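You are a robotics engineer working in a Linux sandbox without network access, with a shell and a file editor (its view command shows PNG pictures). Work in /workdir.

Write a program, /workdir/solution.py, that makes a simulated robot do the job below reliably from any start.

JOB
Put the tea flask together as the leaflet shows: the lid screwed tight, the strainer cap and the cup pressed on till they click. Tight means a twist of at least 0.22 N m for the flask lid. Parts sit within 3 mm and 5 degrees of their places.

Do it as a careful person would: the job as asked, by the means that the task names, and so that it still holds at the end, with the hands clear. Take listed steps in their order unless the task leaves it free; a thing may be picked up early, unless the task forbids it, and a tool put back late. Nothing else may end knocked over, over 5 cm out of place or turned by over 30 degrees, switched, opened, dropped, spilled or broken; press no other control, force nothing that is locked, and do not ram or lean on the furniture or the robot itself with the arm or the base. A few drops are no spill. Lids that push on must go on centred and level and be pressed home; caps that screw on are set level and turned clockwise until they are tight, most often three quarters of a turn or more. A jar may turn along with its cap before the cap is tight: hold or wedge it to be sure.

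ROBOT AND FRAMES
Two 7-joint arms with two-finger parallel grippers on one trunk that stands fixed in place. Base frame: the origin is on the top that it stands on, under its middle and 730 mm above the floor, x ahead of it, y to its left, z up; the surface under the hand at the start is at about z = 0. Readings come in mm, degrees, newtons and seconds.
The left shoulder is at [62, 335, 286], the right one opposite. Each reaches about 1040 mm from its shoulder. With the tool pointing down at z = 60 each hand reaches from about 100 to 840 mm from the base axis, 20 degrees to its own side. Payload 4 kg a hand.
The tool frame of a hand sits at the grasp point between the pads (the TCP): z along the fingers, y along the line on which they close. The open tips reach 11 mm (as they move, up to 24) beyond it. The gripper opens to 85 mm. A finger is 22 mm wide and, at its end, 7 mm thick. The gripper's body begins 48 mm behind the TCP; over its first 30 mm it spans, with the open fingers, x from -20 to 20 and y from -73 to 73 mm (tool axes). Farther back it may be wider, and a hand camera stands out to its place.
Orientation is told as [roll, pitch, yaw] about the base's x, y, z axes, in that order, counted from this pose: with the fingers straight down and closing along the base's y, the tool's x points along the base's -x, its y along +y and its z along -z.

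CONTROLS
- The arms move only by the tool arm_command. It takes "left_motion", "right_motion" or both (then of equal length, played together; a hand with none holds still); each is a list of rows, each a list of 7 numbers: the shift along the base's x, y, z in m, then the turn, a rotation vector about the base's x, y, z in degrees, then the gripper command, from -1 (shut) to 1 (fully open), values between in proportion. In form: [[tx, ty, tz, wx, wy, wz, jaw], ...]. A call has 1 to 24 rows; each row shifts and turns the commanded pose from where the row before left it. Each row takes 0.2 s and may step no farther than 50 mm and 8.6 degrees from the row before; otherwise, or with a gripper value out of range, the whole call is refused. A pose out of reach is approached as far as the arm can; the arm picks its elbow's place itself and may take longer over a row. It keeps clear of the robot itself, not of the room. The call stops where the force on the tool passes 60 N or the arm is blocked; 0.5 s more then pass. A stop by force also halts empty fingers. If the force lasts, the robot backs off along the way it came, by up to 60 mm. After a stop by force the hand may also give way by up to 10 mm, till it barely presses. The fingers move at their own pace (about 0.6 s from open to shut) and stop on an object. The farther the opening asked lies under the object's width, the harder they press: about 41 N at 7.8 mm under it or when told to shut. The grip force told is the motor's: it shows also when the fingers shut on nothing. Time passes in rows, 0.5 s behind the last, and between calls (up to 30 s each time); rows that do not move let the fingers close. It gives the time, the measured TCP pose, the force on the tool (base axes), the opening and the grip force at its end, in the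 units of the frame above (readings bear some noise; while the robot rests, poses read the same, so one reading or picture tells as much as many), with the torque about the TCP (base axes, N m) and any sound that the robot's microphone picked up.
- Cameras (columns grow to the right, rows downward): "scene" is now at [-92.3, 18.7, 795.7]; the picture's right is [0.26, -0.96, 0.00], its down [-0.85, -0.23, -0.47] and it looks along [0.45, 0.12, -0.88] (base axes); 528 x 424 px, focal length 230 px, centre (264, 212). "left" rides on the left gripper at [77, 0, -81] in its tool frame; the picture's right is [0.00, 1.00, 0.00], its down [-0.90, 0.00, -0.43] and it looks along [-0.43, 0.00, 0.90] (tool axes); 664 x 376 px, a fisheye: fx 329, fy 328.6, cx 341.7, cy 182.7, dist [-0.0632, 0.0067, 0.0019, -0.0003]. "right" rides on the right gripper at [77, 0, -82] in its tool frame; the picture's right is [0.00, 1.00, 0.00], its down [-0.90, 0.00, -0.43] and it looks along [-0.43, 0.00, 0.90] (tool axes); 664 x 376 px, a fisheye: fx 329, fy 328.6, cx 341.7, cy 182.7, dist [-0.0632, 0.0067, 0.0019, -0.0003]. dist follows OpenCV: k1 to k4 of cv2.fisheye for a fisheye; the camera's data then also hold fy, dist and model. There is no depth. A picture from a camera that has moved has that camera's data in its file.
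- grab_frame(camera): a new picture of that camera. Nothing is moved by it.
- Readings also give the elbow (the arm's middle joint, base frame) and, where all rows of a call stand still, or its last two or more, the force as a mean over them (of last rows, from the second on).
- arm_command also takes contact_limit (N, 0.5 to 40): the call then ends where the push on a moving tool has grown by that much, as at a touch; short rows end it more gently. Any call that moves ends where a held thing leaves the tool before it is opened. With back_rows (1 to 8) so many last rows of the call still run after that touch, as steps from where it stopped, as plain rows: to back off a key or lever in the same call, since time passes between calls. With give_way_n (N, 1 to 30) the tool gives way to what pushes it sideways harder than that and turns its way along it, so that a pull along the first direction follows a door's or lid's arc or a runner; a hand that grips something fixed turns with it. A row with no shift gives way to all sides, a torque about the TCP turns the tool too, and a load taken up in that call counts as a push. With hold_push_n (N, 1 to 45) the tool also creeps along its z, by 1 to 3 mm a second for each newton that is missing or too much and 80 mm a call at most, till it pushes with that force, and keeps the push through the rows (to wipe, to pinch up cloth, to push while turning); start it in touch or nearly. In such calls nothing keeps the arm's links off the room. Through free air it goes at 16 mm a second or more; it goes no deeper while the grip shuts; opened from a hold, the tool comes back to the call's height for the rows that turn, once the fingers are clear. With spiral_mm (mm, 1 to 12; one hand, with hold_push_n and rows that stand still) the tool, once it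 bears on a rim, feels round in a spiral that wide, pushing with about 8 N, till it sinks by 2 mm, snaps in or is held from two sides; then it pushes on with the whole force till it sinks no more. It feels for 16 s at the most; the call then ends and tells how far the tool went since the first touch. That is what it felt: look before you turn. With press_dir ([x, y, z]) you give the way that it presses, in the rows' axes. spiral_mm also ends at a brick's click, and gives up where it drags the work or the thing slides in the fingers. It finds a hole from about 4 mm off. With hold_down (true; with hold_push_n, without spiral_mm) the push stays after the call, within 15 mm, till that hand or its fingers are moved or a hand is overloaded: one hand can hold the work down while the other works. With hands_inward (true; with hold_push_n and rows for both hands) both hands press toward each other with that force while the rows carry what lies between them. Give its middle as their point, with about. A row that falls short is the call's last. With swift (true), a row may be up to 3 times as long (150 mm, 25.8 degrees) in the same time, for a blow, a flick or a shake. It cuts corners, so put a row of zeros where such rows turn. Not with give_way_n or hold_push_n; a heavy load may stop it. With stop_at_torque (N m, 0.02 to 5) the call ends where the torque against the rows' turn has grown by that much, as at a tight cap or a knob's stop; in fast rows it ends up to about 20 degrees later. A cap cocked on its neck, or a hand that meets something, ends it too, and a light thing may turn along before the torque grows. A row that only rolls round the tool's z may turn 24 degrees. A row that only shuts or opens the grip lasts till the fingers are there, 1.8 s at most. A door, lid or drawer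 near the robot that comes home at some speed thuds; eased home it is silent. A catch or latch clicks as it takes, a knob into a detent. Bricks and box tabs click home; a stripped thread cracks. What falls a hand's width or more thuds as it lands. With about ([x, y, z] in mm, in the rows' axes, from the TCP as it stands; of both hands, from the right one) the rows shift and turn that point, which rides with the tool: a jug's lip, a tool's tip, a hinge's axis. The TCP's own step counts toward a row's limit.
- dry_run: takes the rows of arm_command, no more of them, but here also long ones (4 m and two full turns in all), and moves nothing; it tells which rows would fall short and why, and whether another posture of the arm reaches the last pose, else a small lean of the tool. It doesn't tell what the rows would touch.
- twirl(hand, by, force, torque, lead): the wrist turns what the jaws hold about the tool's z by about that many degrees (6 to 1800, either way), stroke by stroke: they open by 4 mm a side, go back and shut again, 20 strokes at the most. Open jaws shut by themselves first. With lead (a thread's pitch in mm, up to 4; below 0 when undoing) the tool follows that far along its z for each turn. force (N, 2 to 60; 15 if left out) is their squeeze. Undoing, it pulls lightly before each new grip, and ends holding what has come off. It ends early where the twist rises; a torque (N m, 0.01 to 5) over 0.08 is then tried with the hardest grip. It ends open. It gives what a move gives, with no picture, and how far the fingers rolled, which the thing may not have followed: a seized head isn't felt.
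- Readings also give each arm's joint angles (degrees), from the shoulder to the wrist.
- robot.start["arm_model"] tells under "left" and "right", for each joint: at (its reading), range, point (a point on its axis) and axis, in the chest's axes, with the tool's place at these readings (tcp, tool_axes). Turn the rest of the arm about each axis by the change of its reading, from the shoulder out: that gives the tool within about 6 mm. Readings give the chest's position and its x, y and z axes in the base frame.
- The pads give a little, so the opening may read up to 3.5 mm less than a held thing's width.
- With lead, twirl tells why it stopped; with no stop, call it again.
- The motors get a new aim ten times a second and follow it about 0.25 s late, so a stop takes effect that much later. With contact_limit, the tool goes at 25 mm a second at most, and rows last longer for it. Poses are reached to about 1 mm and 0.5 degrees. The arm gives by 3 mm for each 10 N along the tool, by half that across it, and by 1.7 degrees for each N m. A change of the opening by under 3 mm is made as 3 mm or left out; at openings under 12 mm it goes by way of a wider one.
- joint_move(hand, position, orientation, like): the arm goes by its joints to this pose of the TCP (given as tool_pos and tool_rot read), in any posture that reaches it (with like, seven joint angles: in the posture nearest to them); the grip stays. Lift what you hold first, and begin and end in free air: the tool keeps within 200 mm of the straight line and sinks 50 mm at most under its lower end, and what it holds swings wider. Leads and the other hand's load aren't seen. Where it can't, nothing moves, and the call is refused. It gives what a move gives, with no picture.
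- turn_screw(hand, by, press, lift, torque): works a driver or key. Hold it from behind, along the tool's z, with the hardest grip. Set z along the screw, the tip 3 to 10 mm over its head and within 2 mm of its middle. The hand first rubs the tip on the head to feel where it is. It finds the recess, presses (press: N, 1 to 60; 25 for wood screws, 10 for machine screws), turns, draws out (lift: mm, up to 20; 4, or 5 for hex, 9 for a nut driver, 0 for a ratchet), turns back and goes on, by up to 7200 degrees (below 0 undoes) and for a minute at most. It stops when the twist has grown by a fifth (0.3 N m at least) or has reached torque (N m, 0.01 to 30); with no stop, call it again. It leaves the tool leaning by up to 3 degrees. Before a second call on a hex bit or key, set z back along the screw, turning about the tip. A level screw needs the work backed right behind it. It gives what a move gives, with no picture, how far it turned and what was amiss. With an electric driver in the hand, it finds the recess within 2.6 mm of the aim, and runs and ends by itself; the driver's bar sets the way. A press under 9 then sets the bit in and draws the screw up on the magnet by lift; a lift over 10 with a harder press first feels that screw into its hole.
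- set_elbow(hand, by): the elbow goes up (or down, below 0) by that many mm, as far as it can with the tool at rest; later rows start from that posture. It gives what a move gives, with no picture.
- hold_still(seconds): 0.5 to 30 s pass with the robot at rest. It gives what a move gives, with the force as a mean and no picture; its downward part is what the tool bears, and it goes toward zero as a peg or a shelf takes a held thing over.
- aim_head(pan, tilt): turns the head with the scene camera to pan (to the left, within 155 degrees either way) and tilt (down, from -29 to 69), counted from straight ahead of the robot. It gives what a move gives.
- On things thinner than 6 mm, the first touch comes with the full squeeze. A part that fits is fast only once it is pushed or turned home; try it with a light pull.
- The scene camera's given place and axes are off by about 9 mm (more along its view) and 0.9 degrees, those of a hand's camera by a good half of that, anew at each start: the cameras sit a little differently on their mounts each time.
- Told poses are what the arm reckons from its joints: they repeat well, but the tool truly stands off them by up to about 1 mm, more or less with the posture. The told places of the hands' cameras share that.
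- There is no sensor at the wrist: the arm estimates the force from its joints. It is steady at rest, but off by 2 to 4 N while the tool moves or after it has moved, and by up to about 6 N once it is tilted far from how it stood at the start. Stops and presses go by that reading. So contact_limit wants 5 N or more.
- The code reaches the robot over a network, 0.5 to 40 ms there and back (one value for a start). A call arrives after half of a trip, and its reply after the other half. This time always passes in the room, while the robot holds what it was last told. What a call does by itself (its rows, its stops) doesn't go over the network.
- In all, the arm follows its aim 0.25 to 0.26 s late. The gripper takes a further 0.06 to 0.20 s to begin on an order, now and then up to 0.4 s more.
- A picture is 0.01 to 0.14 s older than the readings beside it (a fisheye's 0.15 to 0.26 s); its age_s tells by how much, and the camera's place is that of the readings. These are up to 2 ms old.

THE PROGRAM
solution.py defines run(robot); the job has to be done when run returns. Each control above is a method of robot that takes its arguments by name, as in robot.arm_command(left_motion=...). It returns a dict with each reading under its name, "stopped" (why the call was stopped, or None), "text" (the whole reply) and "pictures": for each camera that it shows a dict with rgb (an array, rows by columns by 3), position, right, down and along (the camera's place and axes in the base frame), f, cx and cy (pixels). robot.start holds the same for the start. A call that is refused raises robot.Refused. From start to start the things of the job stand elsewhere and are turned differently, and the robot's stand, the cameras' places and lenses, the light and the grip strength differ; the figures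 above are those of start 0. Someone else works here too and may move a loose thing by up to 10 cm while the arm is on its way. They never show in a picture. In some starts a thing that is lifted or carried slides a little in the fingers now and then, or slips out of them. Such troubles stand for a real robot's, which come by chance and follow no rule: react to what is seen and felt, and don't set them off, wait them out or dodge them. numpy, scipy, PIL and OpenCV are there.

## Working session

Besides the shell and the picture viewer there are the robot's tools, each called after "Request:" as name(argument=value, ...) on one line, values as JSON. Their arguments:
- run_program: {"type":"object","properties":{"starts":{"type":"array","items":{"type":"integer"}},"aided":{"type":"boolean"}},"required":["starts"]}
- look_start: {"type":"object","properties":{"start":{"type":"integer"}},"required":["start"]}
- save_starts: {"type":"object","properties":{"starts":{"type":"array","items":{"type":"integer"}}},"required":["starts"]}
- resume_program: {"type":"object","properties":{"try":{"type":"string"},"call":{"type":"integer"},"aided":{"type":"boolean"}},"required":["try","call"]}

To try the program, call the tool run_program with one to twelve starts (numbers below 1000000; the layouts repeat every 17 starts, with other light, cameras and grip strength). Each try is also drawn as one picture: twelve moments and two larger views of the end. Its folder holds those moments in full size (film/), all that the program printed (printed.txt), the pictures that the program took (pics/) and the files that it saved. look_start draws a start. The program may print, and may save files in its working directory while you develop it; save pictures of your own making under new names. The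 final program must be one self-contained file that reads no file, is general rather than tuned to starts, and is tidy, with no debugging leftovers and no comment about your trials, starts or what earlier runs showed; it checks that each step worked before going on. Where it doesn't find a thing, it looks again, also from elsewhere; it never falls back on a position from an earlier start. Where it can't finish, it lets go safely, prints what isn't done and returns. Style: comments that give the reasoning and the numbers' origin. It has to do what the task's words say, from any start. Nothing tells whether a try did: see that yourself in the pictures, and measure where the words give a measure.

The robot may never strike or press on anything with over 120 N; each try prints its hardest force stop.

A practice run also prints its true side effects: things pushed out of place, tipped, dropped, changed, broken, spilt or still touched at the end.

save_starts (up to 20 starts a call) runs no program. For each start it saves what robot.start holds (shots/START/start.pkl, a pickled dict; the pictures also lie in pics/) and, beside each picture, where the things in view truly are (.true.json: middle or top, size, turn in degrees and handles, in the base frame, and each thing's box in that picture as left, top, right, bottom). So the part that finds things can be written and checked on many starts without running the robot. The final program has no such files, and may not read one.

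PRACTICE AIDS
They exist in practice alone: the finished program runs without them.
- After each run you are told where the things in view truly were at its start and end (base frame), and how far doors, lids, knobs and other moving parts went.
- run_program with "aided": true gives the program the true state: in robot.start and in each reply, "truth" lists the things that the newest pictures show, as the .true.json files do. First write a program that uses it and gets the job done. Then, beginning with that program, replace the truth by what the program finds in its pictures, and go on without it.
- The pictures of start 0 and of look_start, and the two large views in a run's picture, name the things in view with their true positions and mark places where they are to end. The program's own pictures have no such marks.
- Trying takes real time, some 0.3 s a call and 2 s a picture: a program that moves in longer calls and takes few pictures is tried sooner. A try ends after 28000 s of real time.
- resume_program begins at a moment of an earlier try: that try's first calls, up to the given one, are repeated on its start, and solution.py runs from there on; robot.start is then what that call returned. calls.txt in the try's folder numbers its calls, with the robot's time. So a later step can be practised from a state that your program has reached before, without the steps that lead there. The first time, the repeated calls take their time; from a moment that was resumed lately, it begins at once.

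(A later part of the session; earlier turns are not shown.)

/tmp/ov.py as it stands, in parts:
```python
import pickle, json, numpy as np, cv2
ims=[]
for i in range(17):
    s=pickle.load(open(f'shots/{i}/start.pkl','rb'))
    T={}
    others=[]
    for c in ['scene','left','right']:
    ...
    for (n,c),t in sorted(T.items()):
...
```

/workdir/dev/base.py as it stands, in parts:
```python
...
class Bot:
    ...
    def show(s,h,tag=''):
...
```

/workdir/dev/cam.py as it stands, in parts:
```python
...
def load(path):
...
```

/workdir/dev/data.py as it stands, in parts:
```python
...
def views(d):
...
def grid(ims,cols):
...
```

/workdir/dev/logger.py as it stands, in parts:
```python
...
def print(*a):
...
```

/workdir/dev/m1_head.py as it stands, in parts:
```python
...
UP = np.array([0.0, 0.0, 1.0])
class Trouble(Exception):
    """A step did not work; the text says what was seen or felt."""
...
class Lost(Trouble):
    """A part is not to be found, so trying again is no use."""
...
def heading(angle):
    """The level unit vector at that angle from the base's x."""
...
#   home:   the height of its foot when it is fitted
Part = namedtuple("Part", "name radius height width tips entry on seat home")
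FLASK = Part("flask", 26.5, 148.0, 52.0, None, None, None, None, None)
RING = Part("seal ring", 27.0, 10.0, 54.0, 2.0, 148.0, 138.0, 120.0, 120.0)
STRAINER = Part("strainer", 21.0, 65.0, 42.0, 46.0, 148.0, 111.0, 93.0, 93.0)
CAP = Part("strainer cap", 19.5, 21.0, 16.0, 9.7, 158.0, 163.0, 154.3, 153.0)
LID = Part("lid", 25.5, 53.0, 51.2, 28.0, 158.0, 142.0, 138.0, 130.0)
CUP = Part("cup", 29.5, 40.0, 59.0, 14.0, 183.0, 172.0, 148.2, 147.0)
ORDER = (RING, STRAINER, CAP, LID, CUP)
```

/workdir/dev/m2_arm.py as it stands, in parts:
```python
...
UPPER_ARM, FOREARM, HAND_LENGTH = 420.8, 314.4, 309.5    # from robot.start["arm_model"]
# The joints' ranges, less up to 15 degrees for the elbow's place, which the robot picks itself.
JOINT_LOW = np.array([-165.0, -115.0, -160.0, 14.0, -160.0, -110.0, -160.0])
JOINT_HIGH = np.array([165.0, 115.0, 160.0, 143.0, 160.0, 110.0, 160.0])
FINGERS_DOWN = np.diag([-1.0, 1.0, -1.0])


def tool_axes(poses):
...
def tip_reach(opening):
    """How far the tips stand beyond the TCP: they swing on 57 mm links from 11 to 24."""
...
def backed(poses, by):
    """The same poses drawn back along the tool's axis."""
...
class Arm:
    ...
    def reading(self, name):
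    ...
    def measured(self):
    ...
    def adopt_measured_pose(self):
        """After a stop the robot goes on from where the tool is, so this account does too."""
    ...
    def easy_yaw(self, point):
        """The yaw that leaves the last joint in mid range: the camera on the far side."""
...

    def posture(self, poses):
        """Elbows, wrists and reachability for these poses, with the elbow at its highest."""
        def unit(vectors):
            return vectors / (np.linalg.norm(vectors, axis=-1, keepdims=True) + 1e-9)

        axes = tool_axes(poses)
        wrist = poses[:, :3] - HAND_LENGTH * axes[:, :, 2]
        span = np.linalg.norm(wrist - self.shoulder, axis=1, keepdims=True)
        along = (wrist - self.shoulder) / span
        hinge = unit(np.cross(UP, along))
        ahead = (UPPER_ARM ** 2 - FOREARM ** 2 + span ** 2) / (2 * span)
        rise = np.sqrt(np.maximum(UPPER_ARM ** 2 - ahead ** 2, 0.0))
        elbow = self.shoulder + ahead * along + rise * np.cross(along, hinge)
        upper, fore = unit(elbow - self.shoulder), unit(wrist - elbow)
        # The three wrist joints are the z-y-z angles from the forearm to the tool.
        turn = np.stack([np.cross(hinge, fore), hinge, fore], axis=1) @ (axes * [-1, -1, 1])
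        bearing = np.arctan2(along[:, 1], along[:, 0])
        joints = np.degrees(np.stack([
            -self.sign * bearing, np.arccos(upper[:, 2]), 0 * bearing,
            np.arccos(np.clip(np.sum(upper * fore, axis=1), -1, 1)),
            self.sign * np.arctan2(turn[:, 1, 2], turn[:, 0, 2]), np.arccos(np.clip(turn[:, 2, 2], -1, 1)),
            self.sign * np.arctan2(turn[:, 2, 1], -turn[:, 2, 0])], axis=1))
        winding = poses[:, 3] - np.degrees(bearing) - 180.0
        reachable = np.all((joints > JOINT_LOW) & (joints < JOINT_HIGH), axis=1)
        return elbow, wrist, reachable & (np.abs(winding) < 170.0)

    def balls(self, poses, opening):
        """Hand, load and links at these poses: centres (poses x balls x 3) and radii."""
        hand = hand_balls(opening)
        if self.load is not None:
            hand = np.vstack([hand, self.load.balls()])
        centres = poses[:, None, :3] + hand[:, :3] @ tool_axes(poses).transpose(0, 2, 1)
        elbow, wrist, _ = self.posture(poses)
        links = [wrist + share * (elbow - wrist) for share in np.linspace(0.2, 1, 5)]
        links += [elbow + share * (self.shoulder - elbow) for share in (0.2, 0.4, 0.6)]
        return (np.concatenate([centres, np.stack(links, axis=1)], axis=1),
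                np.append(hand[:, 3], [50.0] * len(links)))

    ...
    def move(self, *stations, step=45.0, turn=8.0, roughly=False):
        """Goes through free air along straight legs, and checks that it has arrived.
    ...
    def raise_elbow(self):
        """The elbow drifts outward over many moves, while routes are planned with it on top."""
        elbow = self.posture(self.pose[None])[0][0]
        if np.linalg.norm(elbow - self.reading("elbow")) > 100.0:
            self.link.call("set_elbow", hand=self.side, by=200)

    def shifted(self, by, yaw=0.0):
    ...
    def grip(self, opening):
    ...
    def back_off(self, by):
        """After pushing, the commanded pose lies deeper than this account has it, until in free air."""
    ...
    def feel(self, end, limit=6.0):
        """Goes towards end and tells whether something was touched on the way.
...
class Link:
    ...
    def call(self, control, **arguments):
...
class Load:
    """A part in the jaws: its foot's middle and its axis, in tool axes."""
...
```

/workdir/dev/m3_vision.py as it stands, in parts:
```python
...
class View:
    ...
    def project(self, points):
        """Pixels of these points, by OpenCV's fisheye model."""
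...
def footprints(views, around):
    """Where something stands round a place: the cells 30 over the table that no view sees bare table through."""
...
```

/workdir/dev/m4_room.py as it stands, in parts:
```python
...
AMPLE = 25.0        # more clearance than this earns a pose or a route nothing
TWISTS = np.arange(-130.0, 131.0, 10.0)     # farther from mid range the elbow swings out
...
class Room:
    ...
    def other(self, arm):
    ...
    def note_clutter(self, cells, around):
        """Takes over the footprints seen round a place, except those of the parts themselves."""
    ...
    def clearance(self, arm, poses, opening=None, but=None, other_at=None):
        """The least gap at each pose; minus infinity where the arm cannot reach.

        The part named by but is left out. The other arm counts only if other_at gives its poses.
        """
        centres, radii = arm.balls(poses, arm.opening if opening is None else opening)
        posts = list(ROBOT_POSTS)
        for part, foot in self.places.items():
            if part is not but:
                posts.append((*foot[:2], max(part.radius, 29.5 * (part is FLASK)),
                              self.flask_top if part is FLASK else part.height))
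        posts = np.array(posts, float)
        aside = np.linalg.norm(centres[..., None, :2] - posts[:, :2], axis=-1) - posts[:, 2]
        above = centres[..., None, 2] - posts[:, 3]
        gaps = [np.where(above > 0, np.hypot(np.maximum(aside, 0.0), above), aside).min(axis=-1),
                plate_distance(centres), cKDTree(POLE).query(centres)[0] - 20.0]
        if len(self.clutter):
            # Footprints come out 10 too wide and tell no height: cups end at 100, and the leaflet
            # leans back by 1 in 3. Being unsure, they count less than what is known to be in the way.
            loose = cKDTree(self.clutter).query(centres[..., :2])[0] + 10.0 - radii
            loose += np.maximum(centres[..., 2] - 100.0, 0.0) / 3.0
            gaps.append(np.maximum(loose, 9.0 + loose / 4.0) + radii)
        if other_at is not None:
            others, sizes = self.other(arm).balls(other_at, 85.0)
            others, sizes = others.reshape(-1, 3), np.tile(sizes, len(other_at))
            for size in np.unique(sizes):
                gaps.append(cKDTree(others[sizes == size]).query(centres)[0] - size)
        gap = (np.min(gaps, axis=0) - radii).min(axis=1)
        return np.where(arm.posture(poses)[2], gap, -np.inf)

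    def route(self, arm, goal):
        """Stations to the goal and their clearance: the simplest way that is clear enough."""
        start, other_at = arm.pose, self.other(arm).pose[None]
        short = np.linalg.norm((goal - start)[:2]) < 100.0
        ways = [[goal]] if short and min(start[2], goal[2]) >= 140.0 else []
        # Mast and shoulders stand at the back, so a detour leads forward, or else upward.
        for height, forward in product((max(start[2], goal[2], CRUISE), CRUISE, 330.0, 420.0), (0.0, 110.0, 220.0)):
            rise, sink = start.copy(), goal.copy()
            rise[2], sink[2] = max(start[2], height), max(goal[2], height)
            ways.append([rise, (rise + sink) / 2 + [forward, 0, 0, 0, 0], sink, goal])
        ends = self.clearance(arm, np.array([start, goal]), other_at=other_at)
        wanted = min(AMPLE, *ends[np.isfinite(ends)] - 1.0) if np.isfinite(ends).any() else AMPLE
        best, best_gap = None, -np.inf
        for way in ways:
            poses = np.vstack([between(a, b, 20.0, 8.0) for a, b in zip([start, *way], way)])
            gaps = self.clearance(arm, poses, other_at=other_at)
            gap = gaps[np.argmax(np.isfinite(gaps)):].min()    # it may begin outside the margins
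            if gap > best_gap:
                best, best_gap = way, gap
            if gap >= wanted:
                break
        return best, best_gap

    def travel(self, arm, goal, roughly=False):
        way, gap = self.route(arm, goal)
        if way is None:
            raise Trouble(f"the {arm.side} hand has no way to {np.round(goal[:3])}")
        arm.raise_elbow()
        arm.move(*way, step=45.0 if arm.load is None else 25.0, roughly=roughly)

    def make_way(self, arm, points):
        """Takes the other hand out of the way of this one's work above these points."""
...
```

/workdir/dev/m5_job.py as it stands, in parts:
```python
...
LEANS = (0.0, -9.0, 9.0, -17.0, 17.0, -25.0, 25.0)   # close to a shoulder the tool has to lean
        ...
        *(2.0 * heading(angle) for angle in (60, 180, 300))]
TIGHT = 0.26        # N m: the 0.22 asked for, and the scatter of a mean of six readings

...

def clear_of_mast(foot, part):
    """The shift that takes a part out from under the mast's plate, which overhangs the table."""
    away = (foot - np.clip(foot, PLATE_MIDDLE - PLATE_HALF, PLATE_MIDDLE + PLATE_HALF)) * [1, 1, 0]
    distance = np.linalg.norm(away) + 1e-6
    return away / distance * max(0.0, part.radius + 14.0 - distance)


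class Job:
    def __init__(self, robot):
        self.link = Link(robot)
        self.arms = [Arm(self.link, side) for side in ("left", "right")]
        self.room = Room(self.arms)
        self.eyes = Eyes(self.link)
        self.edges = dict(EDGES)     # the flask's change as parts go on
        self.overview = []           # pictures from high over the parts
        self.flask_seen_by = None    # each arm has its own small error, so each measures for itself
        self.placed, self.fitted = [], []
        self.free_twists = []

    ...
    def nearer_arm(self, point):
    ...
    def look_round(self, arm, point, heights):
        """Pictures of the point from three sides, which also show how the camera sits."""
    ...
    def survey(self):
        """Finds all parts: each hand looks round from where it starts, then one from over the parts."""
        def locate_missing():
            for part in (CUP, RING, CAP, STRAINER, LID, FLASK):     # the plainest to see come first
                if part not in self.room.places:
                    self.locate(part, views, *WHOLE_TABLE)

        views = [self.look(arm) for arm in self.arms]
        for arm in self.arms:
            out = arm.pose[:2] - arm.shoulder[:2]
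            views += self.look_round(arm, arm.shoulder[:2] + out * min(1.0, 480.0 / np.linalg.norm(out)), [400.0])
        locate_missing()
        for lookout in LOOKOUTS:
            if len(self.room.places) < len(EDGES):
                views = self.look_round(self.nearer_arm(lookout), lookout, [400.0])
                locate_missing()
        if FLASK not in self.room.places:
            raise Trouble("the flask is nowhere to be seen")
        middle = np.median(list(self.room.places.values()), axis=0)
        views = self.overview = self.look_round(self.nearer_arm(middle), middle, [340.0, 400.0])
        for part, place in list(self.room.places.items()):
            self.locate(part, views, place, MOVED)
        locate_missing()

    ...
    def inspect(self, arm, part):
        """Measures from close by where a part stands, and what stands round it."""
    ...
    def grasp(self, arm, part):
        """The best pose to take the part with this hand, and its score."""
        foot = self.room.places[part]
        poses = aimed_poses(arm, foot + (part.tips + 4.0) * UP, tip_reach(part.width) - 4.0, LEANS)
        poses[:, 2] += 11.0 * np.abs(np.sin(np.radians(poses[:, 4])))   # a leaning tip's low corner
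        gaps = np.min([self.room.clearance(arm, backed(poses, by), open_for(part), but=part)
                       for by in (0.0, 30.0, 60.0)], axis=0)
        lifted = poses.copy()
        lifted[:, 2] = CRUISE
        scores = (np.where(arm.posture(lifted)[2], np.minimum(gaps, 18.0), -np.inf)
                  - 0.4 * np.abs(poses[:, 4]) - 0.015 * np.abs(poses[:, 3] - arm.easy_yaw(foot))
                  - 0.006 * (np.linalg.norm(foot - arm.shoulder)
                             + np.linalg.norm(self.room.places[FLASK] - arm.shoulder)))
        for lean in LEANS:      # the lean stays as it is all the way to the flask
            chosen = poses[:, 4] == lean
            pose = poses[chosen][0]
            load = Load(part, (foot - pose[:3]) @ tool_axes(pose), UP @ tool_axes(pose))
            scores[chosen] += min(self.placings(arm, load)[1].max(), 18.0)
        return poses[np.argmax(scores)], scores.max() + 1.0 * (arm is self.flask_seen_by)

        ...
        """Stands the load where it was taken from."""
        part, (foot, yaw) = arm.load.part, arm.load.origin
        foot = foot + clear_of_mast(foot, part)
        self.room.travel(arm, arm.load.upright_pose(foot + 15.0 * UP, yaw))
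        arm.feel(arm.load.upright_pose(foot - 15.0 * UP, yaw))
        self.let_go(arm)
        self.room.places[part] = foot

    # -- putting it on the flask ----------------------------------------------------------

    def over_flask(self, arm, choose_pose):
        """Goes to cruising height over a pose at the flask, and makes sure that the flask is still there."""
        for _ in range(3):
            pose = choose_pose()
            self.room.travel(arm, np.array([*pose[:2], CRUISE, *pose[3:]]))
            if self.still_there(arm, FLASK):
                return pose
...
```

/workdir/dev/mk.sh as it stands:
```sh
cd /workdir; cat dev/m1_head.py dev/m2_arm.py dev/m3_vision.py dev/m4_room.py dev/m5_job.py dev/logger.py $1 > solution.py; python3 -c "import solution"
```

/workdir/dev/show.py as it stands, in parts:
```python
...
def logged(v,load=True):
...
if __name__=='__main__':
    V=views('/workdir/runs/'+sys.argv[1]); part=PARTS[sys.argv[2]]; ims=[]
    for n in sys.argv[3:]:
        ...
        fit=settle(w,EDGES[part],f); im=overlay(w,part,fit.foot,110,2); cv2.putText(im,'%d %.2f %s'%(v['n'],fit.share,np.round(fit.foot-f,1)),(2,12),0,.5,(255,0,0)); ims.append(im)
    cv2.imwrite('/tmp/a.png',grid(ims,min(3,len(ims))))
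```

```bash
cd /workdir; python3 - <<'E'
import pickle,glob,numpy as np,json
np.set_printoptions(precision=0,suppress=True,linewidth=200)
fs=sorted(glob.glob('shots/*/start.pkl'),key=lambda f:int(f.split('/')[1]))
print(len(fs))
for f in fs:
    s=pickle.load(open(f,'rb'))
    for side in('left','right'):
        q=np.array(s[side+'_joint angles'])
        if abs(q[2])>55 or q[1]<0: print(f.split('/')[1],side,q,np.array(s[side+'_tool_pos']))
print([ (j['range']) for j in s['arm_model']['left']['joints']] if 'joints' in s['arm_model']['left'] else s['arm_model']['left'])
for f in sorted(glob.glob('runs/02[2-8]*/views.json')):
    L=json.load(open(f)); Q=np.array([v['q'] for v in L if 'q' in v])
    if len(Q): print(f[5:16],len(Q),'q1',Q[:,0].min().round(),Q[:,0].max().round(),'q2min',Q[:,1].min().round(),'|q3|',np.percentile(abs(Q[:,2]),[50,90,100]),'q4',Q[:,3].min().round(),Q[:,3].max().round())
E
grep -l "left the tool" runs/*/log.txt | while read f; do grep -H -B2 "left the tool" $f | grep -v let_go | grep -B2 "set_on\|fetch" | cut -c1-60,130-230; done | tail -20
```

```text
17
0 right [-24.  28. -56.  84.  23.  80. 147.] [ 488. -240.  301.]
2 right [  32.   28.   68.   82.  -26.   87. -146.] [ 500. -403.  327.]
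3 right [  42.   14.   76.   90.  -13.   87. -146.] [ 410. -437.  366.]
4 right [109. -31.  64.  97.  28.  97. 134.] [ 351. -297.  380.]
5 right [-21.  20. -59.  90.  17.  80. 140.] [ 421. -186.  320.]
6 right [116. -38.  76.  95.  37.  95. 140.] [ 416. -350.  341.]
8 right [-44.  22. -86.  84.  22.  94. 140.] [ 395. -235.  394.]
11 left [122. -32.  71.  96.  31.  95. 129.] [376. 265. 367.]
15 right [-34.  20. -72.  92.  20.  82. 140.] [ 407. -213.  329.]
{'at': [-82.76, 5.03, 7.83, 96.77, -0.7, 78.3, -89.28], 'range': [[-175.0, 175.0], [-126.0, 126.0], [-175.0, 175.0], [2.0, 145.0], [-175.0, 175.0], [-117.0, 117.0], [-175.0, 175.0]], 'point': [[60.0, 330.0, -128.3], [54.7, 330.7, 0.0], [50.7, 349.8, 209.6], [59.4, 368.1, 419.1], [63.2, 572.2, 376.6], [62.1, 676.0, 355.0], [62.3, 675.8, 187.5]], 'axis': [[0.0, 0.0, -1.0], [-0.992, 0.126, 0.0], [0.0111, 0.087, 0.9962], [-0.9999, -0.0098, 0.0119], [-0.012, 0.979, -0.2037], [-0.9999, -0.0123, -0.0001], [0.0001, -0.0009, -1.0]], 'slides': [False, False, False, False, False, False, False], 'tcp': [62.3, 675.7, 45.5], 'tool_axes': [[-1.0, 0.0003, -0.0001], [0.0003, 1.0, -0.0009], [0.0001, -0.0009, -1.0]]}
022_start18 83 q1 -18.0 84.0 q2min -15.0 |q3| [12. 33. 58.] q4 55.0 134.0
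022_start20 83 q1 -15.0 112.0 q2min -29.0 |q3| [16. 51. 75.] q4 48.0 137.0
022_start27 83 q1 -133.0 75.0 q2min -33.0 |q3| [15. 53. 59.] q4 60.0 141.0
022_start29 82 q1 -30.0 77.0 q2min -27.0 |q3| [ 5. 29. 61.] q4 32.0 137.0
022_start30 83 q1 -89.0 91.0 q2min -30.0 |q3| [ 15.  86. 146.] q4 38.0 139.0
022_start33 83 q1 -118.0 76.0 q2min -8.0 |q3| [18. 46. 69.] q4 60.0 142.0
025_start14 99 q1 -13.0 105.0 q2min -6.0 |q3| [13. 34. 73.] q4 34.0 142.0
025_start2/ 20 q1 -31.0 65.0 q2min -30.0 |q3| [12. 61. 68.] q4 61.0 137.0
026_start15 84 q1 -34.0 103.0 q2min -3.0 |q3| [20. 39. 72.] q4 55.0 129.0
026_start16 77 q1 -123.0 74.0 q2min -27.0 |q3| [20. 48. 77.] q4 60.0 141.0
026_start2/ 20 q1 -30.0 52.0 q2min -29.0 |q3| [23. 61. 68.] q4 61.0 136.0
026_start6/ 86 q1 -37.0 165.0 q2min -38.0 |q3| [ 11.  63. 138.] q4 43.0 118.0
026_start7/ 85 q1 -22.0 75.0 q2min 6.0 |q3| [11. 31. 61.] q4 45.0 135.0
026_start8/ 134 q1 -44.0 92.0 q2min -2.0 |q3| [ 18.  32. 100.] q4 64.0 121.0
027_start1/ 57 q1 -21.0 104.0 q2min -10.0 |q3| [16. 34. 49.] q4 46.0 124.0
027_start3/ 65 q1 -16.0 95.0 q2min -12.0 |q3| [17. 47. 76.] q4 38.0 137.0
027_start5/ 62 q1 -21.0 74.0 q2min -2.0 |q3| [12. 42. 59.] q4 68.0 142.0
027_start6/ 22 q1 17.0 165.0 q2min -38.0 |q3| [ 22. 128. 138.] q4 45.0 95.0
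028_start35 75 q1 -30.0 108.0 q2min -10.0 |q3| [14. 40. 59.] q4 49.0 134.0
028_start36 76 q1 -11.0 98.0 q2min -10.0 |q3| [13. 37. 62.] q4 36.0 137.0
028_start37 32 q1 33.0 176.0 q2min -60.0 |q3| [106. 117. 137.] q4 59.0 106.0
028_start39 82 q1 1.0 59.0 q2min 1.0 |q3| [ 9. 36. 59.] q4 67.0 142.0
028_start42 79 q1 -40.0 104.0 q2min -2.0 |q3| [ 10.  34. 102.] q4 64.0 122.0
028_start44 76 q1 -139.0 58.0 q2min -34.0 |q3| [14. 50. 66.] q4 59.0 142.0
028_start46 82 q1 -31.0 89.0 q2min 7.0 |q3| [ 9. 33. 60.] q4 21.0 134.0
028_start47 88 q1 -107.0 118.0 q2min -37.0 |q3| [ 17.  74. 149.] q4 2.0 139.0
runs/028_start35/log.txt-    load 64 step [0. 0. 0.] bias [-
runs/028_start35/log.txt-    load 65 step [0.  0.  0.2]
runs/028_start35/log.txt:    STOP arm_command stopped in rownow the measured one 374.9 ['over_flask', 'set_on', 'fit', 'fit']
```

```bash
cd /workdir; grep -H DROP runs/02[5-7]*/log.txt | grep -E "lid|strainer speed" | cut -c1-170; cat dev/vis.py dev/ov.py; grep -n "" runs/028_start47/log.txt | grep -B6 -A6 Trying | cut -c1-150
```

```text
runs/027_start1/log.txt:DROP lid speed 75.0 at [428.6 -78.3] -> [466.0, -56.0, 27.0] tilt 0 [51.0, 51.0, 53.0]
runs/027_start1/log.txt:DROP strainer speed 225.0 at [ 536.7 -215.5] -> [611.0, -223.0, 33.0] tilt 0 [42.0, 42.0, 65.0]
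runs/027_start3/log.txt:DROP lid speed 0.0 at [ 453.6 -177.6] -> [455.0, -177.0, 27.0] tilt 0 [51.0, 51.0, 53.0]
runs/027_start3/log.txt:DROP strainer speed 0.0 at [277.  -99.4] -> [296.0, 12.0, 33.0] tilt 180 [42.0, 42.0, 65.0]
runs/027_start5/log.txt:DROP lid speed 225.0 at [420.2 -50.2] -> [452.0, -52.0, 27.0] tilt 0 [51.0, 51.0, 53.0]
runs/027_start5/log.txt:DROP strainer speed 75.0 at [362.7   8.2] -> [362.0, -19.0, 20.0] tilt 86 [42.0, 42.0, 65.0]
import sys; sys.path.insert(0,'/workdir/dev')
from data import *
exec(''.join(open('/workdir/dev/'+f).read() for f in ('m1_head.py','m2_arm.py','m3_vision.py')))
PARTS={p.name:p for p in (FLASK,*ORDER)}
def mkview(v,mount,load=False):
    p,R=np.array(v['tcp']),np.array(v['axes'])
    hidden=[p+c@R.T for c in finger_corners(v['width'])]
    if load and v['load']:
        part=PARTS[v['load'][0]]; f,a=np.array(v['load'][1]),np.array(v['load'][2])
        hidden.append(np.array([p+R@(f+h*a+(part.radius+1)*heading(t)) for h in (-3,part.height) for t in range(0,360,20)]))
    w=View(pic(v),mount); [w.hide(h) for h in hidden]; w.v=v; return w
def truefoot(v,part):
    t=v['T'].get(LONG[part.name]); return None if t is None else np.array([*t['centre'][:2],t['foot_top_z'][0]],float)
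def overlay(w,part,foot,half=70,zoom=2,axis=UP,edges=None):
    im=cv2.resize(w.lens['rgb'][:,:,::-1],None,fx=zoom,fy=zoom,interpolation=cv2.INTER_CUBIC)
    im[cv2.resize(w.free,None,fx=zoom,fy=zoom,interpolation=cv2.INTER_NEAREST)==0]//=2
    pts,n,f,s,k=trace(w,edges or EDGES[part],foot,axis,1.5); px=w.project(foot+pts)
    for p,ss,ff in list(zip(px,s,f))[::2]: cv2.circle(im,tuple(((p+.5)*zoom).astype(int).tolist()),1,(0,255,0) if ss>.5 and abs(ff)<1 else (0,0,255),-1)
    c=((w.project(foot+part.height*.6*axis)+.5)*zoom).astype(int); h=half*zoom
    return cv2.copyMakeBorder(im,h,h,h,h,0)[max(c[1],0):c[1]+2*h,max(c[0],0):c[0]+2*h].copy()
44:    find 40 seen_on_flask/fit strainer [ 0.4 -0.6  0.1] 0.78/3 (0.28/1 [224 131]) d3.4
45:  seen strainer [ 0.4 -0.6  0.1]
46:    find 40 locate/seen_on_flask flask [-0.1  0.  -0. ] 0.66/3 d3.3
47:strainer cap t 224.0
48:    find 43 locate/inspect strainer cap [ 0.  -0.6 -0. ] 0.81/3 d3.2
49:    find 43 locate/inspect lid [ 0.7 -0.3  0. ] 0.69/3 d3.2
50:Trying again: the right hand stayed 220 mm short of a pose (None).
51:strainer cap t 240.7
52:    find 46 locate/inspect strainer cap [ 0.1  0.  -0. ] 0.78/3 d3.1
53:    find 46 locate/inspect lid [-0.1  0.1 -0. ] 0.65/3 d3.1
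54:    find 47 still_there/fetch strainer cap [-0.1  0.   0. ] 0.76/1 d3.1
55:    load 48 step [0. 0. 0.] bias [-0.5 -0.3 -0. ]
56:    load 49 step [ 0.   0.  -0.7]
```

```bash
cd /workdir; cat > dev/crop.py <<'E'
# usage: crop.py run:n:x:y ...   crops round a table point
import sys; A=sys.argv[1:]; sys.argv=sys.argv[:1]; __name__='x'; exec(open('/workdir/dev/show.py').read())
ims=[]
for a in A:
    r,n,x,y=a.split(':'); V=views('/workdir/runs/'+r); v=V[int(n)]; w=logged(v,False)
    im=cv2.resize(w.lens['rgb'][:,:,::-1],None,fx=3,fy=3,interpolation=cv2.INTER_CUBIC); h=150
    c=((w.project(np.array([float(x),float(y),25.]))+.5)*3).astype(int)
    im=cv2.copyMakeBorder(im,h,h,h,h,0)[max(c[1],0):c[1]+2*h,max(c[0],0):c[0]+2*h].copy(); cv2.putText(im,a[:14],(2,12),0,.5,(255,0,0)); ims.append(cv2.resize(im,(2*h,2*h)) if im.size else np.zeros((2*h,2*h,3),np.uint8))
cv2.imwrite('/tmp/a.png',grid(ims,min(3,len(ims))))
E
python3 - <<'E'
import json
for r in ('027_start1','027_start3','027_start5','025_start2','026_start2'):
    L=json.load(open(f'/workdir/runs/{r}/views.json')); print(r,len(L),[(t['name'],t['centre'],t['tilt']) for t in L[-1]['truth'] if t['name'] in('flask lid','tea strainer')])
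print([t for t in json.load(open('/workdir/runs/027_start5/views.json'))[-1]['truth'] if 'tea strainer' in t['name']])
E
python3 dev/crop.py 027_start5:-1:362:-19 027_start5:-2:362:-19 027_start5:-3:362:-19 027_start3:-1:296:12 027_start3:-2:296:12 027_start3:-3:296:12 028_start35:66:470:-140 028_start35:67:470:-140 028_start35:68:470:-140; tail -8 runs/028_start35/printed.txt | cut -c1-400
```

```text
027_start1 57 []
027_start3 65 [('tea strainer', [296.0, 12.0, 33.0], 180), ('flask lid', [455.0, -177.0, 27.0], 0)]
027_start5 62 [('tea strainer', [362.0, -19.0, 20.0], 86), ('flask lid', [452.0, -52.0, 27.0], 0)]
025_start2 20 [('tea strainer', [582.0, -51.0, 33.0], 0), ('flask lid', [365.0, -78.0, 27.0], 0)]
026_start2 20 [('tea strainer', [582.0, -51.0, 33.0], 0), ('flask lid', [365.0, -78.0, 27.0], 0)]
[{'name': 'tea strainer', 'centre': [362.0, -19.0, 20.0], 'size': [42.0, 42.0, 65.0], 'yaw': -40.0, 'tilt': 86, 'foot_top_z': [-12.0, 51.0]}]
Trying again: the hand missed the seal ring.
Trying again: the lid slipped out of the fingers.
Trying again: the left hand has no way to [714.  20. 195.].
Trying again: the left hand has no way to [714.  20. 195.].
Trying again: the left hand has no way to [714.  20. 195.].
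Trying again: the left hand has no way to [714.  20. 195.].
Not done: the left hand has no way to [714.  20. 195.]. Still to be fitted: lid, cup.
```

View /tmp/a.png

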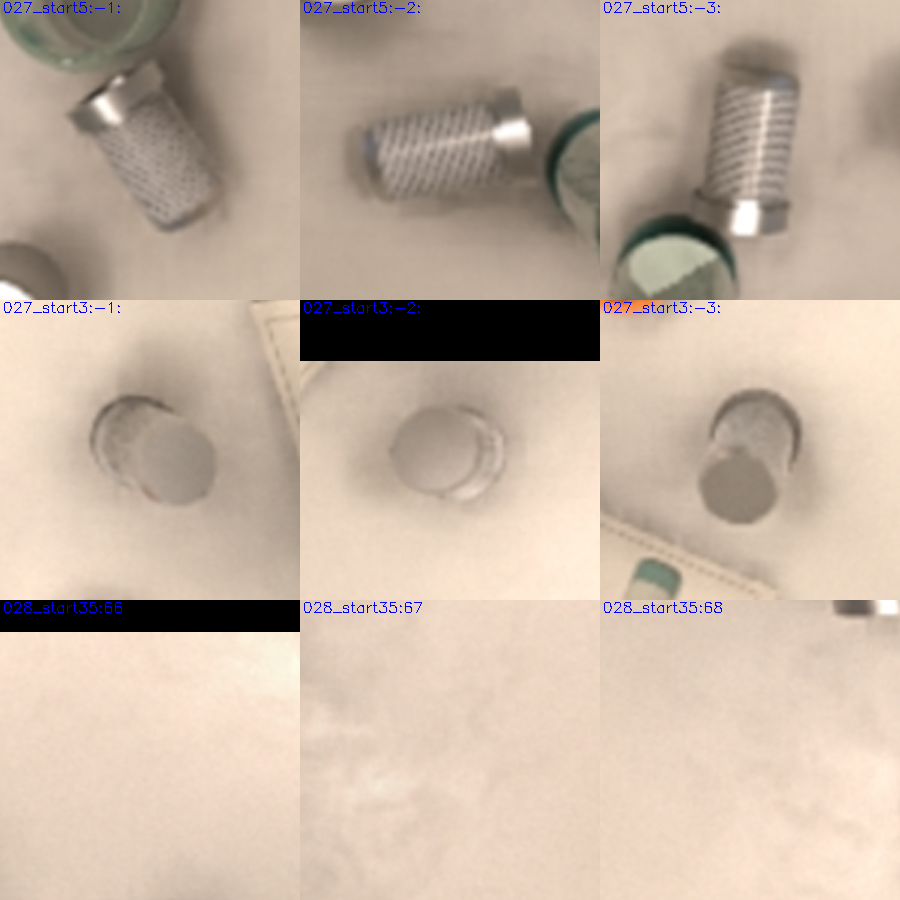

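```bash
cd /workdir; python3 - <<'E'
import cv2,numpy as np,json
ims=[cv2.imread(f'runs/028_start35/v0{n}.png') for n in (66,67,68,69)]
cv2.imwrite('/tmp/a.png',np.vstack([np.hstack(ims[:2]),np.hstack(ims[2:])]))
L=json.load(open('runs/028_start35/views.json'))
for n in (63,66,67,68,69): print(L[n]['pose'],L[n]['places'])
E
ls runs/028_start35; tail -30 runs/028_start35/calls.txt | head -5; grep -n "left the tool\|thud" runs/028_start35/calls.txt | head
```

```text
[466.2419543469782, -56.35246410576911, 103.50872034709585, 213.96449465002527, 0.0] {'cup': [562.566137689597, -56.77910819150107, -0.0], 'lid': [466.2419543469782, -56.35246410576911, 0.0], 'flask': [241.90076899415357, -188.20986505197897, 0.0]}
[466.7, -55.3, 340.0, 104.03652549077253, 0.0] {'cup': [562.566137689597, -56.77910819150107, -0.0], 'flask': [241.90076899415357, -188.20986505197897, 0.0]}
[466.7, -55.3, 340.0, 214.03652549077253, 0.0] {'cup': [562.566137689597, -56.77910819150107, -0.0], 'flask': [241.90076899415357, -188.20986505197897, 0.0]}
[466.7, -55.3, 340.0, 324.03652549077253, 0.0] {'cup': [562.566137689597, -56.77910819150107, -0.0], 'flask': [241.90076899415357, -188.20986505197897, 0.0]}
[420.0, -150.0, 340.0, 316.565051177078, 0.0] {'cup': [562.566137689597, -56.77910819150107, -0.0], 'flask': [241.90076899415357, -188.20986505197897, 0.0]}
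calls.txt
film
film.png
log.txt
pics
printed.txt
solution.py
v000.png
v001.png
v002.png
v003.png
v004.png
v005.png
v006.png
v007.png
v008.png
v009.png
v010.png
v011.png
v012.png
v013.png
v014.png
v015.png
v016.png
v017.png
v018.png
v019.png
v020.png
v021.png
v022.png
v023.png
v024.png
v025.png
v026.png
v027.png
v028.png
v029.png
v030.png
v031.png
v032.png
v033.png
v034.png
v035.png
v036.png
v037.png
v038.png
v039.png
v040.png
v041.png
v042.png
v043.png
v044.png
v045.png
v046.png
v047.png
v048.png
v049.png
v050.png
v051.png
v052.png
v053.png
v054.png
v055.png
v056.png
v057.png
v058.png
v059.png
v060.png
v061.png
v062.png
v063.png
v064.png
v065.png
v066.png
v067.png
v068.png
v069.png
v070.png
v071.png
v072.png
v073.png
v074.png
views.json
256 390.5 s arm_command
257 391.5 s hold_still
258 391.5 s grab_frame
259 393.8 s arm_command
260 394.8 s hold_still
```

View /tmp/a.png

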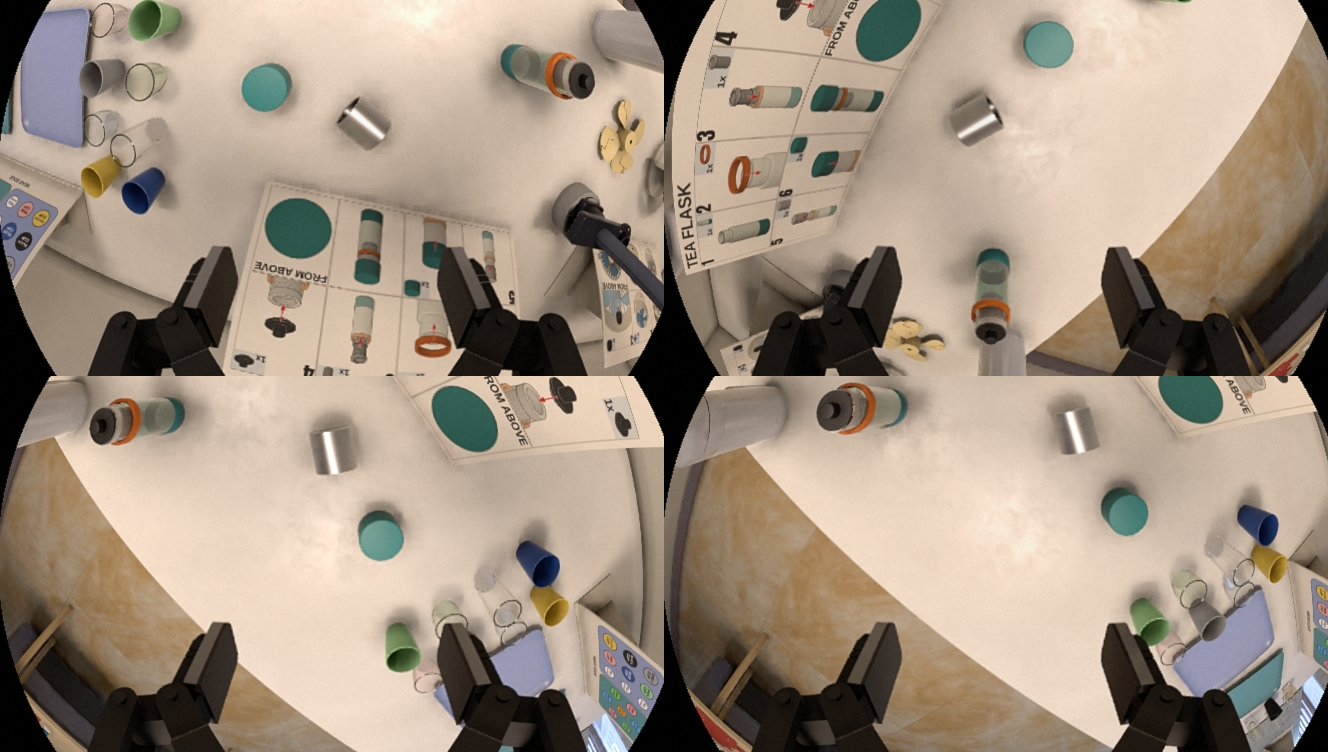

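```bash
cd /workdir; grep -H -B3 -A3 -i "slipped" runs/0[0-2]*/printed.txt | grep -v 028_ | cut -c1-200 | head -40; python3 - <<'E'
import re,glob,collections,numpy as np
D=collections.defaultdict(list)
for f in glob.glob('/workdir/runs/02[2-8]*/log.txt'):
    for l in open(f):
        m=re.match(r'\s+find \d+ (\S+) ([a-z ]+) \[.*?\] (\d\.\d\d)/(\d)',l)
        if m and float(m[3])>0.1: D[m[1],m[2]].append(float(m[3]))
for k in sorted(D): print(k,len(D[k]),np.percentile(D[k],[0,5,50]).round(2))
E
```

```text
runs/020_start9/printed.txt-seal ring t 33.9
runs/020_start9/printed.txt:  TROUBLE the seal ring slipped out of the fingers 57.9 ['heard: thud']
runs/020_start9/printed.txt-  lost at [250.8 693.2 253.7] 0.0
runs/020_start9/printed.txt-  MOVED seal ring [241.0, 760.0, 73.0] -> [249.0, 716.0, 6.0] tilt 0 t 57.9 []
runs/020_start9/printed.txt-  .. [249.0, 716.0, 6.0] 0
--
('locate/inspect', 'cup') 36 [0.7  0.7  0.76]
('locate/inspect', 'flask') 34 [0.5  0.52 0.6 ]
('locate/inspect', 'lid') 46 [0.54 0.64 0.78]
('locate/inspect', 'seal ring') 32 [0.76 0.77 0.81]
('locate/inspect', 'strainer') 42 [0.53 0.68 0.75]
('locate/inspect', 'strainer cap') 31 [0.67 0.73 0.78]
('locate/locate_missing', 'cup') 10 [0.78 0.78 0.84]
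('locate/locate_missing', 'flask') 10 [0.39 0.39 0.48]
('locate/locate_missing', 'lid') 10 [0.66 0.7  0.86]
('locate/locate_missing', 'seal ring') 10 [0.61 0.67 0.78]
('locate/locate_missing', 'strainer') 11 [0.26 0.47 0.77]
('locate/locate_missing', 'strainer cap') 11 [0.2  0.46 0.78]
('locate/seen_on_flask', 'flask') 58 [0.53 0.56 0.66]
('locate/survey', 'cup') 18 [0.75 0.76 0.8 ]
('locate/survey', 'flask') 17 [0.36 0.39 0.48]
('locate/survey', 'lid') 18 [0.7  0.72 0.76]
('locate/survey', 'seal ring') 18 [0.61 0.66 0.78]
('locate/survey', 'strainer') 18 [0.54 0.65 0.73]
('locate/survey', 'strainer cap') 18 [0.72 0.74 0.77]
('seen_on_flask/fit', 'cup') 11 [0.77 0.78 0.81]
('seen_on_flask/fit', 'lid') 11 [0.53 0.54 0.59]
('seen_on_flask/fit', 'seal ring') 12 [0.7  0.7  0.75]
('seen_on_flask/fit', 'strainer') 12 [0.62 0.65 0.77]
('seen_on_flask/fit', 'strainer cap') 12 [0.76 0.76 0.78]
('still_there/fetch', 'cup') 14 [0.67 0.67 0.71]
('still_there/fetch', 'lid') 15 [0.52 0.58 0.66]
('still_there/fetch', 'seal ring') 18 [0.7  0.71 0.73]
('still_there/fetch', 'strainer') 15 [0.54 0.56 0.65]
('still_there/fetch', 'strainer cap') 14 [0.66 0.66 0.74]
('still_there/over_flask', 'flask') 88 [0.41 0.47 0.58]
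```

```bash
cd /workdir/dev; cp -r /workdir/dev /workdir/dev_bak028; python3 - <<'E'
import re
def sub(f,a,b,n=1):
    s=open(f).read(); assert s.count(a)>=1,(f,a); open(f,'w').write(s.replace(a,b) if n==0 else s.replace(a,b,n))
# posture
sub('m2_arm.py','''# The joints' ranges, less up to 15 degrees for the elbow's place, which the robot picks itself.
JOINT_LOW = np.array([-165.0, -115.0, -160.0, 14.0, -160.0, -110.0, -160.0])''','''# The joints' ranges, less some degrees for the elbow's place, which the robot picks itself.
# An elbow bent by 25 degrees leaves the arm 17 short of its full stretch.
JOINT_LOW = np.array([-165.0, -115.0, -160.0, 25.0, -160.0, -110.0, -160.0])''')
sub('m2_arm.py','''FINGERS_DOWN = np.diag([-1.0, 1.0, -1.0])
''','''FINGERS_DOWN = np.diag([-1.0, 1.0, -1.0])
Posture = namedtuple("Posture", "elbow wrist joints reachable")
''')
sub('m2_arm.py','"""Elbows, wrists and reachability for these poses, with the elbow at its highest."""','"""How the arm stands at these poses, with the elbow at its highest and the upper arm unrolled."""')
sub('m2_arm.py','''            -self.sign * bearing, np.arccos(upper[:, 2]), 0 * bearing,
''','''            -self.sign * bearing, np.arcsin(np.cross(upper, hinge)[:, 2]), 0 * bearing,
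''')
sub('m2_arm.py','return elbow, wrist, reachable & (np.abs(winding) < 170.0)','return Posture(elbow, wrist, joints, reachable & (np.abs(winding) < 170.0))')
sub('m2_arm.py','elbow, wrist, _ = self.posture(poses)','elbow, wrist = self.posture(poses)[:2]')
sub('m2_arm.py','''        elbow = self.posture(self.pose[None])[0][0]
        if np.linalg.norm(elbow - self.reading("elbow")) > 100.0:
            self.link.call("set_elbow", hand=self.side, by=200)
''','''        if np.linalg.norm(self.posture(self.pose[None]).elbow[0] - self.reading("elbow")) > 100.0:
            self.link.call("set_elbow", hand=self.side, by=200)

    def unroll(self):
        """Comes back to the same pose by the joints, in the posture that routes are planned with."""
        self.link.call("joint_move", hand=self.side, position=self.reading("tool_pos").tolist(),
                       orientation=self.reading("tool_rot").tolist(),
                       like=self.posture(self.pose[None]).joints[0].tolist())
        self.adopt_measured_pose()
''')
sub('m4_room.py','arm.posture(poses)[2]','arm.posture(poses).reachable')
sub('m5_job.py','arm.posture(lifted)[2]','arm.posture(lifted).reachable')
sub('m4_room.py','''    def travel(self, arm, goal, roughly=False):
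        way, gap = self.route(arm, goal)
        if way is None:
            raise Trouble(f"the {arm.side} hand has no way to {np.round(goal[:3])}")
        arm.raise_elbow()
        arm.move(*way, step=45.0 if arm.load is None else 25.0, roughly=roughly)
''','''    def go(self, arm, goal, roughly):
        way = self.route(arm, goal)
        if way is None:
            raise Trouble(f"the {arm.side} hand has no way to {np.round(goal[:3])}")
        arm.move(*way, step=45.0 if arm.load is None else 25.0, roughly=roughly)

    def travel(self, arm, goal, roughly=False):
        """Goes to the goal in a good posture.

        While the upper arm stands upright, its roll and the shoulder's turn can wind up against
        each other till one meets its stop. A joint move undoes that; as it may swing the tool
        about, it is made high over everything on the table.
        """
        arm.raise_elbow()
        if abs(arm.reading("joint angles")[2]) > 75.0:
            print("  unroll", arm.side, arm.reading("joint angles"))  # DEV
            self.go(arm, arm.aloft(), roughly=True)
            arm.unroll()
            print("  unrolled", arm.reading("joint angles"))  # DEV
        self.go(arm, goal, roughly)
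''')
sub('m4_room.py','"""Stations to the goal and their clearance: the simplest way that is clear enough."""','"""Stations to the goal: the simplest way that is clear enough, or else the clearest."""')
sub('m4_room.py','return best, best_gap','return best')
sub('m2_arm.py','''    def posture(self, poses):''','''    def aloft(self):
        """A pose high over the present one, drawn in or out to where the arm is at ease."""
        out = self.pose[:2] - self.shoulder[:2]
        out *= np.clip(np.linalg.norm(out), 260.0, 480.0) / np.linalg.norm(out)
        return np.array([*(self.shoulder[:2] + out), 400.0, self.pose[3], 0.0])

    def posture(self, poses):''')
sub('m5_job.py','''            out = arm.pose[:2] - arm.shoulder[:2]
            views += self.look_round(arm, arm.shoulder[:2] + out * min(1.0, 480.0 / np.linalg.norm(out)), [400.0])
''','''            views += self.look_round(arm, arm.aloft(), [400.0])
''')
# parts
sub('m1_head.py','''#   tips: ''','''#   waist:  its width half way up, where a fallen one is taken
#   tips: ''')
sub('m1_head.py','name radius height width tips','name radius height width waist tips')
sub('m1_head.py','52.0, None, None','52.0, 52.0, None, None')
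sub('m1_head.py','10.0, 54.0, 2.0','10.0, 54.0, 54.0, 2.0')
sub('m1_head.py','42.0, 46.0','42.0, 35.2, 46.0')
sub('m1_head.py','16.0, 9.7','16.0, 16.0, 9.7')
sub('m1_head.py','51.2, 28.0','51.2, 51.2, 28.0')
sub('m1_head.py','59.0, 14.0','59.0, 59.0, 14.0')
sub('m5_job.py','''    # -- putting it on the flask ---''','''    # -- standing a fallen part up --------------------------------------------------------

    def take_fallen(self, part, middle, axis):
        """Takes a fallen part across its waist; returns the arm and the part's tilt about the closing line."""
        def choice(arm):
            yaws = arm.easy_yaw(middle) + TWISTS
            if axis[2] == 0.0:
                yaws = np.degrees(np.arctan2(axis[1], axis[0])) + np.arange(-360.0, 541.0, 180.0)
            poses = about_middle(part, middle, *np.meshgrid(yaws, LEANS))
            gaps = np.min([self.room.clearance(arm, backed(poses, by), part.waist + 20.0)
                           for by in (0.0, 30.0, 60.0)], axis=0)
            scores = (np.minimum(gaps, 18.0) - 0.2 * np.abs(poses[:, 4])
                      - 0.015 * np.abs(poses[:, 3] - arm.easy_yaw(middle))
                      - 0.006 * np.linalg.norm(middle - arm.shoulder))
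            return arm, poses[np.argmax(scores)], gaps[np.argmax(scores)], scores.max()

        arm, pose, gap, _ = max(map(choice, self.arms), key=lambda choice: choice[3])
        print("  take fallen", arm.side, pose, gap)  # DEV
        if gap < -3.0:
            raise Lost(f"the fallen {part.name} lies where no hand can take it")
        self.room.make_way(arm, [middle])
        self.room.travel(arm, backed(pose, 60.0))
        arm.grip(part.waist + 20.0)
        arm.move(backed(pose, 45.0))
        if arm.feel(pose, 8.0):
            raise Trouble(f"the hand missed the fallen {part.name}")
        self.grip_waist(arm, part, middle, axis)
        arm.move(arm.shifted(60.0 * UP), step=20.0)
        return arm, np.degrees(np.arctan2(axis @ heading(pose[3]), axis[2]))

    def grip_waist(self, arm, part, middle, axis):
        if not part.waist - 3.5 < arm.grip(0.0) < part.width + 2.5:
            raise Trouble(f"the hand missed the fallen {part.name}")
        position, axes = arm.measured()
        arm.load = Load(part, (middle - part.height / 2 * axis - position) @ axes * [1, 0, 1], axis @ axes)

    def turning_place(self, arm, part):
        """A place on the table and a yaw at which the hand has room to swing to both sides."""
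        span = np.arange(-160.0, 161.0, 40.0)
        places = np.array([self.middle + [x, y, 30.0] for x in span for y in span])
        places = np.repeat(places, len(TWISTS[::2]), axis=0)
        yaws = np.array([arm.easy_yaw(place) for place in places]) + np.resize(TWISTS[::2], len(places))
        gaps = np.min([self.room.clearance(arm, about_middle(part, places, yaws, pitch), 85.0)
                       for pitch in (-SWING, -SWING / 2, 0.0, SWING / 2, SWING)], axis=0)
        best = np.argmax(np.minimum(gaps, AMPLE) - 0.02 * np.linalg.norm(places - self.middle, axis=1))
        print("  turning place", places[best], yaws[best], gaps[best])  # DEV
        return places[best] * [1, 1, 0], yaws[best]

    def stand_up(self, part, middle, axis):
        """Turns a fallen part upright at a free place, a quarter turn at a time.

        Each time the jaws open round the resting part, swing to one side, take it again and
        swing with it to the other.
        """
        def resting(tilt):
            lying = round(tilt / 90.0) % 2
            return place + UP * ((part.radius + part.waist / 2) / 2 if lying else part.height / 2)

        def set_down(tilt):
            pose = about_middle(part, resting(tilt), yaw, arm.pose[4])[0]
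            if not arm.feel(pose - [0, 0, 12.0, 0, 0]):
                raise Trouble(f"the {part.name} met no table")
            arm.grip(part.waist + 14.0)
            arm.load = None

        arm, tilt = self.take_fallen(part, middle, axis)
        place, yaw = self.turning_place(arm, part)
        self.room.make_way(arm, [place + side * 200.0 * heading(yaw) for side in (-1, 0, 1)])
        self.room.travel(arm, about_middle(part, resting(tilt) + 15.0 * UP, yaw, arm.pose[4])[0])
        lean = np.copysign(SWING, tilt)
        while abs(tilt) > SWING:
            set_down(tilt)
            arm.move(*about_middle(part, resting(tilt), yaw, np.linspace(arm.pose[4], lean, 7)))
            self.grip_waist(arm, part, resting(tilt), heading(tilt) @ [UP, heading(yaw), 0 * UP])
            tilt -= 2 * lean
            arm.move(*about_middle(part, place + 52.0 * UP, yaw, np.linspace(lean, -lean, 7)), step=20.0, turn=5.0)
            if DEV_STOP and DEV_STOP.pop(): break  # DEV
        set_down(tilt)
        arm.back_off(70.0)
        arm.grip(85.0)
        self.room.places[part] = place
        return heading(tilt) @ [UP, heading(yaw), 0 * UP]  # DEV

    # -- putting it on the flask ---''')
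sub('m5_job.py','''def clear_of_mast(''','''def about_middle(part, middles, yaws, pitches):
    """Poses that hold a part's middle 11 behind the fingertips, which so clear the table at any lean."""
    poses = np.column_stack([column.ravel() for column in np.broadcast_arrays(*middles.T, yaws, pitches)])
    return backed(poses, tip_reach(part.waist) - 11.0)


def clear_of_mast(''')
sub('m5_job.py','''TIGHT = 0.26 ''','''DEV_STOP = []  # DEV
SWING = 45.0        # leaning so far, the hand's camera still clears the table by 10
TIGHT = 0.26 ''')
sub('m5_job.py','''        middle = np.median(list(self.room.places.values()), axis=0)
        views = self.overview = self.look_round(self.nearer_arm(middle), middle, [340.0, 400.0])
''','''        self.middle = np.median(list(self.room.places.values()), axis=0)
        views = self.overview = self.look_round(self.nearer_arm(self.middle), self.middle, [340.0, 400.0])
''')
sub('m5_job.py','''        self.overview = []           # pictures from high over the parts
''','''        self.middle = None           # of the parts as they first stood
        self.overview = []           # pictures from high over it
''')
E
cat > topple.py <<'E'


def run(robot):
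    """dev: lays parts down and turns them over, for pictures of fallen parts"""
    job=Job(robot); job.survey(); rng=np.random.default_rng(int(job.room.places[FLASK][0]*10)); rec=[]
    job.room.note_clutter(footprints(job.overview,job.middle),job.middle); mid0=job.middle.copy()
    def shots(part,place,axis):
        arm=job.nearer_arm(place); n=len(LOG)
        job.room.places[part]=place
        job.look_round(arm,place+[rng.uniform(-30,90),rng.uniform(-70,70),0],[340.,400.]); job.look_round(arm,place,[200.,240.,280.]); x=TRUTH[part]
        print('SHOT',part.name,n,place,axis,x['centre'],x['tilt'],x['yaw']); job.room.places.pop(part)
        rec.append(dict(part=part.name,n=n,axis=axis.tolist(),centre=x['centre'],tilt=x['tilt'],yaw=x['yaw'])); json.dump(rec,open('shots.json','w'))
        return np.array(x['centre'])
    for part in (STRAINER,LID,CUP):
        try:
            x=TRUTH[part]; job.room.places.pop(part); c=np.array(x['centre']); 
            job.middle=mid0+[rng.uniform(0,90),rng.uniform(-60,60),0]
            DEV_STOP[:]=[True]; a=-job.stand_up(part,c,-UP); a[2]=0.; c=shots(part,job.room.places[part],a)
            job.middle=mid0+[rng.uniform(0,90),rng.uniform(-60,60),0]
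            job.stand_up(part,c,-a); c=shots(part,job.room.places[part],-UP)
            job.stand_up(part,c,-UP); job.inspect(job.nearer_arm(job.room.places[part]),part); print('END',TRUTH[part])
        except Trouble as e: print('TROUBLE',e); return
E
sh mk.sh dev/topple.py
```

```text
(no output)
```

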